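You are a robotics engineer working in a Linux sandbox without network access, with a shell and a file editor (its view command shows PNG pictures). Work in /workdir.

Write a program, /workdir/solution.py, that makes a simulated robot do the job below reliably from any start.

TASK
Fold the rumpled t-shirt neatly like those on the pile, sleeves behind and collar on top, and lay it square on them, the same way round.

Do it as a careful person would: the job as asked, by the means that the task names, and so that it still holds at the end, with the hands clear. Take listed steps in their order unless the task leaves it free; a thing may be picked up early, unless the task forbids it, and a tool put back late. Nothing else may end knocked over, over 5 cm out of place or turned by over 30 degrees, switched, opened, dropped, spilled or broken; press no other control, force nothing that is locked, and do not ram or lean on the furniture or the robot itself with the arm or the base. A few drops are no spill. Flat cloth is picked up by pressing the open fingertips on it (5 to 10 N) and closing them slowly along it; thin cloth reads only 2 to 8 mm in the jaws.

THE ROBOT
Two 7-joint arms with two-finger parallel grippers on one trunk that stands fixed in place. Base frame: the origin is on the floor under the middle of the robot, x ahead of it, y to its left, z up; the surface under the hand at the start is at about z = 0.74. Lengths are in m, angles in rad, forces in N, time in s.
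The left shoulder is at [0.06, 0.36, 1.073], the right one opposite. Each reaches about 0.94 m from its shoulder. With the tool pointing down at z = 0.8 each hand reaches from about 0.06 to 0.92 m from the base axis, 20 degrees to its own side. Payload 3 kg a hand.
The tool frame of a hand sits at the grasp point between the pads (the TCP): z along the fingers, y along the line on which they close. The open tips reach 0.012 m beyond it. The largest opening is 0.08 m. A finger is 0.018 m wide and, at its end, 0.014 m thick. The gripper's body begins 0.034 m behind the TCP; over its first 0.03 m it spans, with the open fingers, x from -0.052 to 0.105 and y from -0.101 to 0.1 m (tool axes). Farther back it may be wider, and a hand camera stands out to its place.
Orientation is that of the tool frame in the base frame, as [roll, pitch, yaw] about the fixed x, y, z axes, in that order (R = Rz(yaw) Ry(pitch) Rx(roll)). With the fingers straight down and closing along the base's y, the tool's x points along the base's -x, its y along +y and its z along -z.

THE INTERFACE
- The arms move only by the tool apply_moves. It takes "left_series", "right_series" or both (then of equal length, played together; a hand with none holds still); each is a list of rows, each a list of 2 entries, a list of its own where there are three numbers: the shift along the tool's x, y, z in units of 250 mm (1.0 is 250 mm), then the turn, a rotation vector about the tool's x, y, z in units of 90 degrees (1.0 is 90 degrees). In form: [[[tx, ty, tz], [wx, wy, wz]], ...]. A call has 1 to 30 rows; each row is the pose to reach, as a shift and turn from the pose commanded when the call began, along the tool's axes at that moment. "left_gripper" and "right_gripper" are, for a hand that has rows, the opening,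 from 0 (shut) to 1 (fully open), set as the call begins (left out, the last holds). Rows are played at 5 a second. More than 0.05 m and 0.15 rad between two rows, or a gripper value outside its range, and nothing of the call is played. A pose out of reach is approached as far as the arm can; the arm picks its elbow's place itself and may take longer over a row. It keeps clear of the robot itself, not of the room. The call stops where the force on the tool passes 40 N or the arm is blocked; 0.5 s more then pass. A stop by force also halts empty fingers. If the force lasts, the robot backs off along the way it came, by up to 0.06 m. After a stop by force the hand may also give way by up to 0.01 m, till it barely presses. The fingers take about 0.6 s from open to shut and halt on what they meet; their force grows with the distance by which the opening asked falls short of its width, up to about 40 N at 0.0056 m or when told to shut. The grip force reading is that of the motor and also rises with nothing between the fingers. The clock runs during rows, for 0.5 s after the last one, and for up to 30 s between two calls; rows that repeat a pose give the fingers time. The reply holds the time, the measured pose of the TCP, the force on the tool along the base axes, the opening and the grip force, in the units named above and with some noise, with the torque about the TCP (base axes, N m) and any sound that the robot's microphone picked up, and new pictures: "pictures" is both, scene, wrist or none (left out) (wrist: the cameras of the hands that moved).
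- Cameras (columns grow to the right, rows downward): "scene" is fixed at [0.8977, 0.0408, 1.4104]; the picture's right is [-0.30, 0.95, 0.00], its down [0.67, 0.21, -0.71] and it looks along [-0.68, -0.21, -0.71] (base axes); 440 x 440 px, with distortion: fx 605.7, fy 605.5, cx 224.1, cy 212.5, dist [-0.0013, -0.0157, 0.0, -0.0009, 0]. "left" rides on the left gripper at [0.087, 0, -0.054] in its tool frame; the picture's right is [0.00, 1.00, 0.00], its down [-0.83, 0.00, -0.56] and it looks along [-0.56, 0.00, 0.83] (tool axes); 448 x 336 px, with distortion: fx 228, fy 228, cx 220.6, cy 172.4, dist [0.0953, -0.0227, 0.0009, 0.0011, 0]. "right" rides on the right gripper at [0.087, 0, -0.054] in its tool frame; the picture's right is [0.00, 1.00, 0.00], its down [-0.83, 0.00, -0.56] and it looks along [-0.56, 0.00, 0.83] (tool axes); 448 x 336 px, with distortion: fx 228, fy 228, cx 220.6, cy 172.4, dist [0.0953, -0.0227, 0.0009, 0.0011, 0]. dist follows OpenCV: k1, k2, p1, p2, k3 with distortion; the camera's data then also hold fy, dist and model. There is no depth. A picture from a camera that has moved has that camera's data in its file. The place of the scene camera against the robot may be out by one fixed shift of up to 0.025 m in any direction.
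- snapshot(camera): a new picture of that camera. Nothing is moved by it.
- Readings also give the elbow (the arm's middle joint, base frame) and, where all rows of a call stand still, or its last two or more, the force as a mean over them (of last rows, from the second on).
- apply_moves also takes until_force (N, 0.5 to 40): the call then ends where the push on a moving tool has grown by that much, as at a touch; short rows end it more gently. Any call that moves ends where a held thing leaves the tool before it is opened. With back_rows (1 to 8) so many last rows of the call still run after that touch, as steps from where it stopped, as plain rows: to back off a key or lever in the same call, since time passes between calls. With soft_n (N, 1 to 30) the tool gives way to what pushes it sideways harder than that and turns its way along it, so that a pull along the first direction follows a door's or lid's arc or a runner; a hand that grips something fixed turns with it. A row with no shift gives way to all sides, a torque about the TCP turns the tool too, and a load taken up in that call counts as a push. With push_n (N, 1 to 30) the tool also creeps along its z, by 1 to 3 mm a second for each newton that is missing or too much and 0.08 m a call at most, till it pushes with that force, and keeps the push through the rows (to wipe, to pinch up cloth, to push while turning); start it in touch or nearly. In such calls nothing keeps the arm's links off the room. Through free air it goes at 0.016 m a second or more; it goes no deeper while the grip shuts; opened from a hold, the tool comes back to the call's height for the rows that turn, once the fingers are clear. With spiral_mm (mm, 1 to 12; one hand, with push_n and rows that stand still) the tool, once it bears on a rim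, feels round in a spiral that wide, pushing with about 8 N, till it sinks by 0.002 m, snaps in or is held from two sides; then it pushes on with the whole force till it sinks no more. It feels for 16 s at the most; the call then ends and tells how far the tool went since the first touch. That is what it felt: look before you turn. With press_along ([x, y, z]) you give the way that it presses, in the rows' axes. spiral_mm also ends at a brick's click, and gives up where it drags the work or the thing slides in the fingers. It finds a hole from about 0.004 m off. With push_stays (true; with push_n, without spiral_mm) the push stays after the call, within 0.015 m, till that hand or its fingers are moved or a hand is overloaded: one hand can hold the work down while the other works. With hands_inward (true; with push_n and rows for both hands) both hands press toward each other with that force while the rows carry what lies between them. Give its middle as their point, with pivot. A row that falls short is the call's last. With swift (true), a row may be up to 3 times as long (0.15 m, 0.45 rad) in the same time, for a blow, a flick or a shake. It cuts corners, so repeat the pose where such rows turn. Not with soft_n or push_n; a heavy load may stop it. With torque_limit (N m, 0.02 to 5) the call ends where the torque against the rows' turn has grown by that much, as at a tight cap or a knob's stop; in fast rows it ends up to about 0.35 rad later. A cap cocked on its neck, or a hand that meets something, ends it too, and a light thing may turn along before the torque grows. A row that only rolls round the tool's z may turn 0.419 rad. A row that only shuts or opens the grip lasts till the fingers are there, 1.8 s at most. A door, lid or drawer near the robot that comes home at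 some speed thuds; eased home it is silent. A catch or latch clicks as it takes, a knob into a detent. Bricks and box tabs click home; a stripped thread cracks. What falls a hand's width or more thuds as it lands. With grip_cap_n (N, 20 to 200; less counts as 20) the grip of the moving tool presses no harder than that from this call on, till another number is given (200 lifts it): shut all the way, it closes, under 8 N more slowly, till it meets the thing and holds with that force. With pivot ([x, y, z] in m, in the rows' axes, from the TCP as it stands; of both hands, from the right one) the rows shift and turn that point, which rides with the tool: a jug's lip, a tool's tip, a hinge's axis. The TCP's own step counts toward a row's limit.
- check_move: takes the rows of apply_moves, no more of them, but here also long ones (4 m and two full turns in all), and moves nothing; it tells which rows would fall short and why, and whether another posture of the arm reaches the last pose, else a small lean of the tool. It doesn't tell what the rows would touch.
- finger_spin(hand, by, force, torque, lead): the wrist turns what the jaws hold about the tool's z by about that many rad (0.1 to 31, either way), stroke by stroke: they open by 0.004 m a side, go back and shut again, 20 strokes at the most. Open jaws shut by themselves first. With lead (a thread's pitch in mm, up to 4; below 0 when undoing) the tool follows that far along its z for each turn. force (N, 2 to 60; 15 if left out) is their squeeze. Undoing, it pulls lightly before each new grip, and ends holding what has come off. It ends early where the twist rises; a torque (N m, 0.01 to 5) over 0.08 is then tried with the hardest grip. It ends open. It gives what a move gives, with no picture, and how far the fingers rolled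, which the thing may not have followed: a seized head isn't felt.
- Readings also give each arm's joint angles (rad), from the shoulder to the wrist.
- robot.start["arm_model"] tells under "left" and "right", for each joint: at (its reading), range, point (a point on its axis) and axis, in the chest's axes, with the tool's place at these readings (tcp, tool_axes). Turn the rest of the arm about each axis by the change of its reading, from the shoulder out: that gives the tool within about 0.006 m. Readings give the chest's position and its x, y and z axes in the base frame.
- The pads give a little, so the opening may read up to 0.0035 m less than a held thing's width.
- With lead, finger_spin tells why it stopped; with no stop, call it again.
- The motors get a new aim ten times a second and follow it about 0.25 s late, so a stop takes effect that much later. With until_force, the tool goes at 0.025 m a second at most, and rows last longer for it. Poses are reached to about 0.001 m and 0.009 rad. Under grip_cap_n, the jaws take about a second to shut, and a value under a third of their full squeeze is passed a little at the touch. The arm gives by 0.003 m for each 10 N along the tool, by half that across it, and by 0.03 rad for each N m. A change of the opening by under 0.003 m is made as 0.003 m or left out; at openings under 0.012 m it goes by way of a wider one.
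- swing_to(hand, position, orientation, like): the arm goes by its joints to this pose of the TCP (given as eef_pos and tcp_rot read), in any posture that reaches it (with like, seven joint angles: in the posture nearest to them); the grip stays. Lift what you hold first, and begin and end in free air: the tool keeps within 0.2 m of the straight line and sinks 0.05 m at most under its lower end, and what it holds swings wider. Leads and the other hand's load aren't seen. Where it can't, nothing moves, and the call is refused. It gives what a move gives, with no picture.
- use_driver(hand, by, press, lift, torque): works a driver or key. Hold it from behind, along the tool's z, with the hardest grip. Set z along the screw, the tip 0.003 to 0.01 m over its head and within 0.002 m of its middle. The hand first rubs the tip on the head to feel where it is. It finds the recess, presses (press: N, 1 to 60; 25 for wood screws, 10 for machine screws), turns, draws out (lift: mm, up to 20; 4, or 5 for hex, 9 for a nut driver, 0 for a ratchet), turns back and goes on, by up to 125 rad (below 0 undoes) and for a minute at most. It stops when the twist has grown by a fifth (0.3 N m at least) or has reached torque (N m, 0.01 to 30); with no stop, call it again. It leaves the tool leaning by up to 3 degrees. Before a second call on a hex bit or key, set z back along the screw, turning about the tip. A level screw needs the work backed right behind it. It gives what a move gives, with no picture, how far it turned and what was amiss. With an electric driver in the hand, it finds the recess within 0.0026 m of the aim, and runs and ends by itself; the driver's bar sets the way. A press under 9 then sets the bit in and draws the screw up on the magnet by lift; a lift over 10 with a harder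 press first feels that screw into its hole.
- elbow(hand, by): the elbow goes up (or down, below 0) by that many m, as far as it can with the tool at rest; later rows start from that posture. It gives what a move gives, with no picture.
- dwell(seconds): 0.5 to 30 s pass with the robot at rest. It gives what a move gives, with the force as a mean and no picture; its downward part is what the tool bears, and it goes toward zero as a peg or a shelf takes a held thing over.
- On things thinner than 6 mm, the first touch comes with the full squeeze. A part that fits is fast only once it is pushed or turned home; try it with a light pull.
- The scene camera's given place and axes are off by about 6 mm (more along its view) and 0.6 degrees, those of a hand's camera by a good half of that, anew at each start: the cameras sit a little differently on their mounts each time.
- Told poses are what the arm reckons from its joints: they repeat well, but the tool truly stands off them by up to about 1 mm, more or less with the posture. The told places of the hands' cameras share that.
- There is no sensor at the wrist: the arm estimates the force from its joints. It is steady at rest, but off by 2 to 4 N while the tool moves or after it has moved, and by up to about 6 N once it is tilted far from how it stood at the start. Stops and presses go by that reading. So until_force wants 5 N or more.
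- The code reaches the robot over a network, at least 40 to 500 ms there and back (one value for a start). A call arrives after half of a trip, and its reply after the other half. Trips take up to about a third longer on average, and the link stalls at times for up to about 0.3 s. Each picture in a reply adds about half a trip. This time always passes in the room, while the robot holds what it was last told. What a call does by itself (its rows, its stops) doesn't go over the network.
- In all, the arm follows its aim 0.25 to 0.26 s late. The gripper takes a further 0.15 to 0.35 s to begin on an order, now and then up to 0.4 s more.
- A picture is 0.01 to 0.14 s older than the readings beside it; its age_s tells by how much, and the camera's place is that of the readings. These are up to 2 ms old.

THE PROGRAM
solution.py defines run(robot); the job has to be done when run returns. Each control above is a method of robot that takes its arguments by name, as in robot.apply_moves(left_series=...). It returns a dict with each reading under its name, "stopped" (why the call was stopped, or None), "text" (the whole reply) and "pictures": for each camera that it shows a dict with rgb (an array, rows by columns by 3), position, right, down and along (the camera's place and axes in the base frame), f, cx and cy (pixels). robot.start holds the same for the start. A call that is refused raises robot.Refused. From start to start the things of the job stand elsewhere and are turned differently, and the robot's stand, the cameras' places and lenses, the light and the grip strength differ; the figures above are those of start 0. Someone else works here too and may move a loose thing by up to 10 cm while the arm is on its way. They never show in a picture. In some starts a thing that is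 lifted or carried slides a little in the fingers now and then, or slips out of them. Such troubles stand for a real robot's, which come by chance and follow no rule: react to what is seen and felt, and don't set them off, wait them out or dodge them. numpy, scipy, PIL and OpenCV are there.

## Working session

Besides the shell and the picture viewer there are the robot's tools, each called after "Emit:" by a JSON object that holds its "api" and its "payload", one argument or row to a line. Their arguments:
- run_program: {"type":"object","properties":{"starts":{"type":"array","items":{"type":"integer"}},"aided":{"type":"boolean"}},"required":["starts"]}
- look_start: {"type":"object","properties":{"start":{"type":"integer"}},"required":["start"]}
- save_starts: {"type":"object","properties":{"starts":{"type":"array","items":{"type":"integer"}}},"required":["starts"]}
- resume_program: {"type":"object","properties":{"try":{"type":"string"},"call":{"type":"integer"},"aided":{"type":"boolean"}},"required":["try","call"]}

Start 0 reads:
clock: 0.0
left_eef_pos: [0.5167, 0.145, 1.0761]
left_tcp_rot: [-3.142, 0.0, 3.14]
left_ft_force: [0.0, 0.0, 0.0]
left_torque: [0.0, 0.0, 0.0]
left_width: 0.0801
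left_grasp_force: 0.0
left_joint angles: [0.346, -0.131, 0.091, 2.206, 0.014, 1.065, 0.429]
left_elbow: [0.0961, 0.3389, 1.3969]
right_eef_pos: [0.5078, -0.1948, 1.1043]
right_tcp_rot: [3.141, 0.0, 3.142]
right_ft_force: [0.0, 0.0, 0.0]
right_torque: [0.0, 0.0, 0.0]
right_width: 0.0801
right_grasp_force: 0.0
right_joint angles: [0.216, -0.237, 0.127, 2.244, 0.033, 1.133, 0.326]
right_elbow: [0.063, -0.3491, 1.399]
chest position: [0.0001, -0.0002, 1.073]
chest axes: [[1.0, -0.0004, 0.0], [0.0004, 1.0, 0.0], [0.0, 0.0, 1.0]]
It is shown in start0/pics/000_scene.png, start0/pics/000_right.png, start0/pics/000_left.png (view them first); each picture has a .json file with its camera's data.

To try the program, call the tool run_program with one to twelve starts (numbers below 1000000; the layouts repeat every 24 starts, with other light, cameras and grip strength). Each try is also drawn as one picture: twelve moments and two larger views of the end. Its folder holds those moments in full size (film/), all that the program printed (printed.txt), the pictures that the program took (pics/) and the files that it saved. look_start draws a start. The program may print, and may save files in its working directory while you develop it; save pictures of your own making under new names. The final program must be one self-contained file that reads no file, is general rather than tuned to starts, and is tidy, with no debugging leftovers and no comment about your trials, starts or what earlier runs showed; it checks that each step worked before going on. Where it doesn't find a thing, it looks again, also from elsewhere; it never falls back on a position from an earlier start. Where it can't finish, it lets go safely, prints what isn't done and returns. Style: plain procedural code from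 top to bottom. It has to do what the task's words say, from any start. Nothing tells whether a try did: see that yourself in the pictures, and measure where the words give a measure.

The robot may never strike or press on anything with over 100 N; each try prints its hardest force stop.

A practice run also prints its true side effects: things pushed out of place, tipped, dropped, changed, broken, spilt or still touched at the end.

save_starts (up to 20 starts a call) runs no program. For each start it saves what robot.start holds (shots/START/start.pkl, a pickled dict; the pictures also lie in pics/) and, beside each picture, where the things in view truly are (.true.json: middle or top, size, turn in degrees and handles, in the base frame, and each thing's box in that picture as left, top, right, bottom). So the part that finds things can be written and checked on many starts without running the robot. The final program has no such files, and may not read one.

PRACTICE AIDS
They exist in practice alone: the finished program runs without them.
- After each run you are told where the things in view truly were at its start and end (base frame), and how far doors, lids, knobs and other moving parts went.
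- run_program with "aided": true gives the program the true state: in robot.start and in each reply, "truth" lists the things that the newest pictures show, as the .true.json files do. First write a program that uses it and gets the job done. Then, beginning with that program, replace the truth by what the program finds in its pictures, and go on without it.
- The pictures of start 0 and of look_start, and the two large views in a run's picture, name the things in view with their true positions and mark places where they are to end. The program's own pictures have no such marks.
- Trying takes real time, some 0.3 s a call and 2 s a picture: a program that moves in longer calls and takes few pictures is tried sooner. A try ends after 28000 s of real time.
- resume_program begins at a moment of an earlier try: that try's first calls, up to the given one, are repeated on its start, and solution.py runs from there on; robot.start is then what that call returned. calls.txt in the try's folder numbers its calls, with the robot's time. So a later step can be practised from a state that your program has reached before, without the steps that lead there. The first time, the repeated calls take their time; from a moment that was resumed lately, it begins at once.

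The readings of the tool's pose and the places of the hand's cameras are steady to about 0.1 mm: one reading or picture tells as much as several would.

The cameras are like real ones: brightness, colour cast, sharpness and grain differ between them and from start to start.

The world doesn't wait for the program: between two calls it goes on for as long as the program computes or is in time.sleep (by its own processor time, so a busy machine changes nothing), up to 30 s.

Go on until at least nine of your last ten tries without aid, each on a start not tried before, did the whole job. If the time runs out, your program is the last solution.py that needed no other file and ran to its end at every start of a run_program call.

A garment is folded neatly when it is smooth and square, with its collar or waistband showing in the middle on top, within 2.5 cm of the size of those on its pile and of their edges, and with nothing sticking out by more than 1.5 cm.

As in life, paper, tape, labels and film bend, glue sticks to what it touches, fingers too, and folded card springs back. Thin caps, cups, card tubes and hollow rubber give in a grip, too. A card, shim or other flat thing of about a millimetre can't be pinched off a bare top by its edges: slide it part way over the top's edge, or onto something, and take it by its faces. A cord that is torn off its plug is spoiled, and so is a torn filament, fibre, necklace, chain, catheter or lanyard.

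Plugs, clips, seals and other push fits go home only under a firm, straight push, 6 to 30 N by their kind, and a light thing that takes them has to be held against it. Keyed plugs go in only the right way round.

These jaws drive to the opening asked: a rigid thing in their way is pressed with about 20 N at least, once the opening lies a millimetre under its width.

```bash
cd /workdir; ls -laR . | head -50; cat start0/pics/*.json; nproc; free -g; python3 -c "import cv2, scipy, numpy; print(cv2.__version__, scipy.__version__, numpy.__version__)"; pip list 2>/dev/null
```

```text
.:
total 16
drwxr-xr-x  4 agent agent 4096 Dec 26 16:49 .
drwxr-xr-x 22 root  root  4096 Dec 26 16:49 ..
drwxr-xr-x  2 agent agent 4096 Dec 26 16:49 pics
drwxr-xr-x  3 agent agent 4096 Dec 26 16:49 start0

./pics:
total 8
drwxr-xr-x 2 agent agent 4096 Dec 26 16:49 .
drwxr-xr-x 4 agent agent 4096 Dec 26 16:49 ..

./start0:
total 12
drwxr-xr-x 3 agent agent 4096 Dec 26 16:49 .
drwxr-xr-x 4 agent agent 4096 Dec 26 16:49 ..
drwxr-xr-x 2 agent agent 4096 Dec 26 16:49 pics

./start0/pics:
total 628
drwxr-xr-x 2 agent agent   4096 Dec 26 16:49 .
drwxr-xr-x 3 agent agent   4096 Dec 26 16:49 ..
-rw-r--r-- 1 agent agent    273 Jan  1  1970 000_left.json
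-rw-r--r-- 1 agent agent 179807 Jan  1  1970 000_left.png
-rw-r--r-- 1 agent agent    272 Jan  1  1970 000_right.json
-rw-r--r-- 1 agent agent 196827 Jan  1  1970 000_right.png
-rw-r--r-- 1 agent agent    275 Jan  1  1970 000_scene.json
-rw-r--r-- 1 agent agent 240409 Jan  1  1970 000_scene.png
{"position": [0.4305, 0.145, 1.1291], "right": [0.0005, 1.0, 0.0001], "down": [0.8267, -0.0005, 0.5626], "along": [0.5626, -0.0002, -0.8268], "f": 228.0, "cx": 220.6, "cy": 172.4, "fy": 228.0, "dist": [0.0953, -0.0227, 0.0009, 0.0011, 0], "model": "radial", "age_s": 0.034}{"position": [0.4214, -0.1957, 1.1582], "right": [0.0002, 1.0, 0.0003], "down": [0.8264, -0.0003, 0.563], "along": [0.563, 0.0001, -0.8265], "f": 228.0, "cx": 220.6, "cy": 172.4, "fy": 228.0, "dist": [0.0953, -0.0227, 0.0009, 0.0011, 0], "model": "radial", "age_s": 0.048}{"position": [0.8977, 0.0408, 1.4104], "right": [-0.3013, 0.9535, 0.0], "down": [0.6729, 0.2126, -0.7085], "along": [-0.6756, -0.2134, -0.7057], "f": 605.7, "cx": 224.1, "cy": 212.5, "fy": 605.5, "dist": [-0.0013, -0.0157, 0.0, -0.0009, 0], "model": "radial", "age_s": 0.072}2
               total        used        free      shared  buff/cache   available
Mem:               3           0           3           0           0           3
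Swap:              0           0           0
4.12.0 1.16.1 2.3.5
```

View /workdir/start0/pics/000_scene.png

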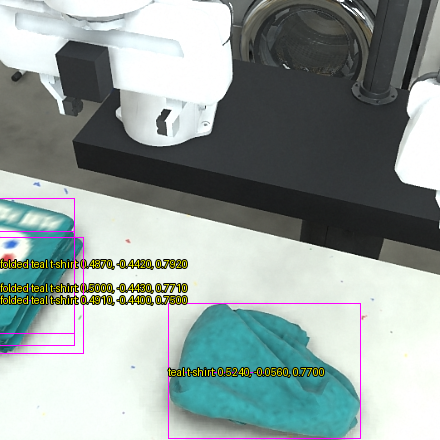

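View /workdir/start0/pics/000_left.png

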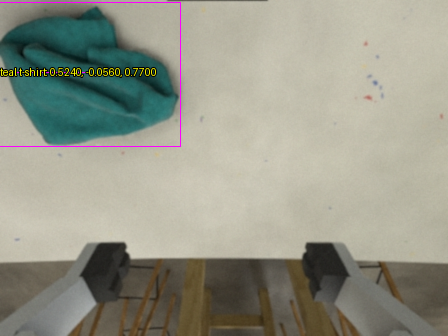

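View /workdir/start0/pics/000_right.png

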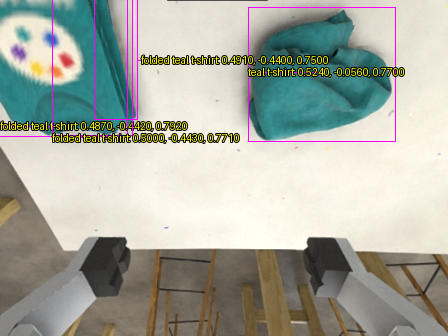

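Emit:
{"api": "save_starts", "payload": {
  "starts": [0,1,2,3,4,5,6,7,8,9,10,11,12,13,14,15,16,17,18,19]
}}

```text
shots/0: start.pkl, pics/000_scene.true.json, pics/000_right.true.json, pics/000_left.true.json
shots/1: start.pkl, pics/000_scene.true.json, pics/000_right.true.json, pics/000_left.true.json
shots/2: start.pkl, pics/000_scene.true.json, pics/000_right.true.json, pics/000_left.true.json
shots/3: start.pkl, pics/000_scene.true.json, pics/000_right.true.json, pics/000_left.true.json
shots/4: start.pkl, pics/000_scene.true.json, pics/000_right.true.json, pics/000_left.true.json
shots/5: start.pkl, pics/000_scene.true.json, pics/000_right.true.json, pics/000_left.true.json
shots/6: start.pkl, pics/000_scene.true.json, pics/000_right.true.json, pics/000_left.true.json
shots/7: start.pkl, pics/000_scene.true.json, pics/000_right.true.json, pics/000_left.true.json
shots/8: start.pkl, pics/000_scene.true.json, pics/000_right.true.json, pics/000_left.true.json
shots/9: start.pkl, pics/000_scene.true.json, pics/000_right.true.json, pics/000_left.true.json
shots/10: start.pkl, pics/000_scene.true.json, pics/000_right.true.json, pics/000_left.true.json
shots/11: start.pkl, pics/000_scene.true.json, pics/000_right.true.json, pics/000_left.true.json
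shots/12: start.pkl, pics/000_scene.true.json, pics/000_right.true.json, pics/000_left.true.json
shots/13: start.pkl, pics/000_scene.true.json, pics/000_right.true.json, pics/000_left.true.json
shots/14: start.pkl, pics/000_scene.true.json, pics/000_right.true.json, pics/000_left.true.json
shots/15: start.pkl, pics/000_scene.true.json, pics/000_right.true.json, pics/000_left.true.json
shots/16: start.pkl, pics/000_scene.true.json, pics/000_right.true.json, pics/000_left.true.json
shots/17: start.pkl, pics/000_scene.true.json, pics/000_right.true.json, pics/000_left.true.json
shots/18: start.pkl, pics/000_scene.true.json, pics/000_right.true.json, pics/000_left.true.json
shots/19: start.pkl, pics/000_scene.true.json, pics/000_right.true.json, pics/000_left.true.json
```

Emit:
{"api": "save_starts", "payload": {
  "starts": [20,21,22,23,24,25,26,27]
}}

```text
shots/20: start.pkl, pics/000_scene.true.json, pics/000_right.true.json, pics/000_left.true.json
shots/21: start.pkl, pics/000_scene.true.json, pics/000_right.true.json, pics/000_left.true.json
shots/22: start.pkl, pics/000_scene.true.json, pics/000_right.true.json, pics/000_left.true.json
shots/23: start.pkl, pics/000_scene.true.json, pics/000_right.true.json, pics/000_left.true.json
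shots/24: start.pkl, pics/000_scene.true.json, pics/000_right.true.json, pics/000_left.true.json
shots/25: start.pkl, pics/000_scene.true.json, pics/000_right.true.json, pics/000_left.true.json
shots/26: start.pkl, pics/000_scene.true.json, pics/000_right.true.json, pics/000_left.true.json
shots/27: start.pkl, pics/000_scene.true.json, pics/000_right.true.json, pics/000_left.true.json
```

Emit:
{"api": "look_start", "payload": {
  "start": 1
}}

```text
clock: 0.0
left_eef_pos: [0.5317, 0.2347, 1.0388]
left_tcp_rot: [3.141, 0.0, 3.14]
left_ft_force: [0.0, 0.0, 0.0]
left_torque: [0.0, 0.0, 0.0]
left_width: 0.0801
left_grasp_force: 0.1
left_joint angles: [0.147, -0.141, 0.11, 2.32, 0.019, 0.963, 0.244]
left_elbow: [0.0951, 0.3458, 1.3971]
right_eef_pos: [0.5908, -0.279, 1.0992]
right_tcp_rot: [3.141, 0.0, 3.14]
right_ft_force: [0.0, 0.0, 0.0]
right_torque: [0.0, 0.0, 0.0]
right_width: 0.0801
right_grasp_force: 0.0
right_joint angles: [0.096, -0.052, 0.056, 2.056, 0.003, 1.138, 0.15]
right_elbow: [0.1249, -0.3489, 1.393]
chest position: [-0.0001, -0.0002, 1.0731]
chest axes: [[1.0, -0.0004, 0.0], [0.0004, 1.0, 0.0], [0.0, 0.0, 1.0]]
pictures: runs/003_start1/pics/000_scene.png, runs/003_start1/pics/000_right.png, runs/003_start1/pics/000_left.png
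```

```bash
cd /workdir; cat shots/0/pics/*.true.json; python3 -c "
import pickle
d=pickle.load(open('shots/0/start.pkl','rb'))
for k,v in d.items():
    if k=='pictures':
        for c,p in v.items(): print(c,{a:(b if a!='rgb' else b.shape) for a,b in p.items()})
    else: print(k,repr(v))
"
mkdir -p tmp; python3 -c "
import cv2, numpy as np
for g in range(4):
    rows=[]
    for s in range(g*7,g*7+7):
        ims=[cv2.imread(f'shots/{s}/pics/000_{c}.png') for c in ['scene','left','right']]
        ims[0]=cv2.resize(ims[0],(336,336))
        im=np.hstack(ims); cv2.putText(im,str(s),(5,25),0,1,(0,0,255),2)
        rows.append(im)
    rows.append(np.zeros_like(im))
    M=np.hstack([np.vstack(rows[:4]),np.vstack(rows[4:])])
    cv2.imwrite(f'tmp/m{g}.png',cv2.resize(M,None,fx=0.8,fy=0.8,interpolation=cv2.INTER_AREA))
"
```

```text
{"time_s": 0.0, "things": [{"name": "teal t-shirt", "centre": [0.524, -0.056, 0.77], "corners": [[0.458, -0.131, 0.775], [0.6, -0.121, 0.789], [0.563, 0.066, 0.758], [0.422, -0.018, 0.742]], "top_z": 0.818, "own_corners": [[0.49, -0.042, 0.741], [0.503, 0.015, 0.742], [0.482, -0.021, 0.763], [0.558, -0.059, 0.741]], "lies_open": 0.2, "neck": [0.561, 0.005, 0.742], "box": [-3, 2, 180, 146]}, {"name": "folded teal t-shirt", "centre": [0.487, -0.442, 0.792], "size": [0.189, 0.229, 0.021], "yaw": -90.0, "tilt": 0, "foot_top_z": [0.782, 0.802]}, {"name": "folded teal t-shirt", "centre": [0.5, -0.443, 0.771], "size": [0.189, 0.229, 0.021], "yaw": -89.0, "tilt": 0, "foot_top_z": [0.758, 0.783]}, {"name": "folded teal t-shirt", "centre": [0.491, -0.44, 0.75], "size": [0.189, 0.229, 0.021], "yaw": -91.0, "tilt": 0, "foot_top_z": [0.738, 0.762]}]}{"time_s": 0.0, "things": [{"name": "teal t-shirt", "centre": [0.524, -0.056, 0.77], "corners": [[0.458, -0.131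, 0.775], [0.6, -0.121, 0.789], [0.563, 0.066, 0.758], [0.422, -0.018, 0.742]], "top_z": 0.818, "own_corners": [[0.49, -0.042, 0.741], [0.503, 0.015, 0.742], [0.482, -0.021, 0.763], [0.558, -0.059, 0.741]], "lies_open": 0.2, "neck": [0.561, 0.005, 0.742], "box": [248, 7, 395, 141]}, {"name": "folded teal t-shirt", "centre": [0.487, -0.442, 0.792], "size": [0.189, 0.229, 0.021], "yaw": -90.0, "tilt": 0, "foot_top_z": [0.782, 0.802], "box": [-21, -7, 127, 136]}, {"name": "folded teal t-shirt", "centre": [0.5, -0.443, 0.771], "size": [0.189, 0.229, 0.021], "yaw": -89.0, "tilt": 0, "foot_top_z": [0.758, 0.783], "box": [52, -4, 132, 135]}, {"name": "folded teal t-shirt", "centre": [0.491, -0.44, 0.75], "size": [0.189, 0.229, 0.021], "yaw": -91.0, "tilt": 0, "foot_top_z": [0.738, 0.762], "box": [94, -2, 137, 119]}]}{"time_s": 0.0, "things": [{"name": "teal t-shirt", "centre": [0.524, -0.056, 0.77], "corners": [[0.458, -0.131, 0.775], [0.6, -0.121, 0.789], [0.563, 0.066, 0.758], [0.422, -0.018, 0.742]], "top_z": 0.818, "own_corners": [[0.49, -0.042, 0.741], [0.503, 0.015, 0.742], [0.482, -0.021, 0.763], [0.558, -0.059, 0.741]], "lies_open": 0.2, "neck": [0.561, 0.005, 0.742], "box": [168, 303, 360, 438]}, {"name": "folded teal t-shirt", "centre": [0.487, -0.442, 0.792], "size": [0.189, 0.229, 0.021], "yaw": -90.0, "tilt": 0, "foot_top_z": [0.782, 0.802], "box": [-5, 198, 74, 333]}, {"name": "folded teal t-shirt", "centre": [0.5, -0.443, 0.771], "size": [0.189, 0.229, 0.021], "yaw": -89.0, "tilt": 0, "foot_top_z": [0.758, 0.783], "box": [-5, 231, 74, 345]}, {"name": "folded teal t-shirt", "centre": [0.491, -0.44, 0.75], "size": [0.189, 0.229, 0.021], "yaw": -91.0, "tilt": 0, "foot_top_z": [0.738, 0.762], "box": [-5, 237, 83, 353]}]}stopped None
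text 'clock: 0.0\nleft_eef_pos: [0.5167, 0.145, 1.0761]\nleft_tcp_rot: [-3.142, 0.0, 3.14]\nleft_ft_force: [0.0, 0.0, 0.0]\nleft_torque: [0.0, 0.0, 0.0]\nleft_width: 0.0801\nleft_grasp_force: 0.0\nleft_joint angles: [0.346, -0.131, 0.091, 2.206, 0.014, 1.065, 0.429]\nleft_elbow: [0.0961, 0.3389, 1.3969]\nright_eef_pos: [0.5078, -0.1948, 1.1043]\nright_tcp_rot: [3.141, 0.0, 3.142]\nright_ft_force: [0.0, 0.0, 0.0]\nright_torque: [0.0, 0.0, 0.0]\nright_width: 0.0801\nright_grasp_force: 0.0\nright_joint angles: [0.216, -0.237, 0.127, 2.244, 0.033, 1.133, 0.326]\nright_elbow: [0.063, -0.3491, 1.399]\nchest position: [0.0001, -0.0002, 1.073]\nchest axes: [[1.0, -0.0004, 0.0], [0.0004, 1.0, 0.0], [0.0, 0.0, 1.0]]'
clock 0.0
left_eef_pos [0.5167, 0.145, 1.0761]
left_tcp_rot [-3.142, 0.0, 3.14]
left_ft_force [0.0, 0.0, 0.0]
left_torque [0.0, 0.0, 0.0]
left_width 0.0801
left_grasp_force 0.0
left_joint angles [0.346, -0.131, 0.091, 2.206, 0.014, 1.065, 0.429]
left_elbow [0.0961, 0.3389, 1.3969]
right_eef_pos [0.5078, -0.1948, 1.1043]
right_tcp_rot [3.141, 0.0, 3.142]
right_ft_force [0.0, 0.0, 0.0]
right_torque [0.0, 0.0, 0.0]
right_width 0.0801
right_grasp_force 0.0
right_joint angles [0.216, -0.237, 0.127, 2.244, 0.033, 1.133, 0.326]
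right_elbow [0.063, -0.3491, 1.399]
chest position [0.0001, -0.0002, 1.073]
chest axes [[1.0, -0.0004, 0.0], [0.0004, 1.0, 0.0], [0.0, 0.0, 1.0]]
scene {'position': array([0.8977, 0.0408, 1.4104]), 'right': array([-0.3013,  0.9535,  0.    ]), 'down': array([ 0.6729,  0.2126, -0.7085]), 'along': array([-0.6756, -0.2134, -0.7057]), 'f': 605.7, 'cx': 224.1, 'cy': 212.5, 'fy': 605.5, 'dist': array([-0.0013, -0.0157,  0.    , -0.0009,  0.    ]), 'model': 'radial', 'age_s': 0.072, 'rgb': (440, 440, 3)}
right {'position': array([ 0.4214, -0.1957,  1.1582]), 'right': array([2.e-04, 1.e+00, 3.e-04]), 'down': array([ 8.264e-01, -3.000e-04,  5.630e-01]), 'along': array([ 5.630e-01,  1.000e-04, -8.265e-01]), 'f': 228.0, 'cx': 220.6, 'cy': 172.4, 'fy': 228.0, 'dist': array([ 0.0953, -0.0227,  0.0009,  0.0011,  0.    ]), 'model': 'radial', 'age_s': 0.048, 'rgb': (336, 448, 3)}
left {'position': array([0.4305, 0.145 , 1.1291]), 'right': array([5.e-04, 1.e+00, 1.e-04]), 'down': array([ 8.267e-01, -5.000e-04,  5.626e-01]), 'along': array([ 5.626e-01, -2.000e-04, -8.268e-01]), 'f': 228.0, 'cx': 220.6, 'cy': 172.4, 'fy': 228.0, 'dist': array([ 0.0953, -0.0227,  0.0009,  0.0011,  0.    ]), 'model': 'radial', 'age_s': 0.034, 'rgb': (336, 448, 3)}
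arm_model {'left': {'at': [0.34523, -0.13055, 0.09128, 2.20662, 0.01361, 1.065, 0.42848], 'range': [[-2.86234, 2.86234], [-1.72788, 1.72788], [-2.86234, 2.86234], [0.10472, 3.03687], [-2.86234, 2.86234], [-0.57596, 3.12414], [-3.64774, 2.07694]], 'point': [[0.06, 0.36, 0.0], [0.06, 0.36, 0.0], [0.0213, 0.3739, 0.3133], [0.0954, 0.3393, 0.324], [0.4367, 0.1818, 0.2101], [0.4367, 0.1818, 0.2101], [0.5168, 0.1452, 0.1031]], 'axis': [[0.0, 0.0, -1.0], [0.3383, 0.941, 0.0], [0.1224, -0.044, -0.9915], [0.422, 0.9065, 0.0119], [-0.7954, 0.364, 0.4846], [0.4161, 0.9093, 0.0], [0.0, 0.0, 1.0]], 'slides': [False, False, False, False, False, False, False], 'tcp': [0.5168, 0.1452, 0.0031], 'tool_axes': [[-1.0, 0.0006, 0.0], [0.0006, 1.0, 0.0], [0.0, 0.0, -1.0]]}, 'right': {'at': [0.21712, -0.23719, 0.12758, 2.24414, 0.03351, 1.13254, 0.3269], 'range': [[-2.86234, 2.86234], [-1.72788, 1.72788], [-2.86234, 2.86234], [0.10472, 3.03687], [-2.86234, 2.86234], [-0.57596, 3.12414], [-3.64774, 2.07694]], 'point': [[0.06, -0.36, 0.0], [0.06, -0.36, 0.0], [-0.0125, -0.376, 0.3071], [0.0629, -0.3486, 0.3264], [0.4244, -0.223, 0.2383], [0.4244, -0.223, 0.2383], [0.5078, -0.1947, 0.1313]], 'axis': [[0.0, 0.0, 1.0], [-0.2154, 0.9765, 0.0], [-0.2295, -0.0506, 0.972], [-0.3344, 0.9419, -0.0299], [0.8577, 0.2911, -0.4239], [-0.3212, 0.947, 0.0004], [0.0003, 0.0006, -1.0]], 'slides': [False, False, False, False, False, False, False], 'tcp': [0.5078, -0.1947, 0.0313], 'tool_axes': [[-1.0, 0.0, -0.0003], [0.0, 1.0, 0.0006], [0.0003, 0.0006, -1.0]]}}
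```

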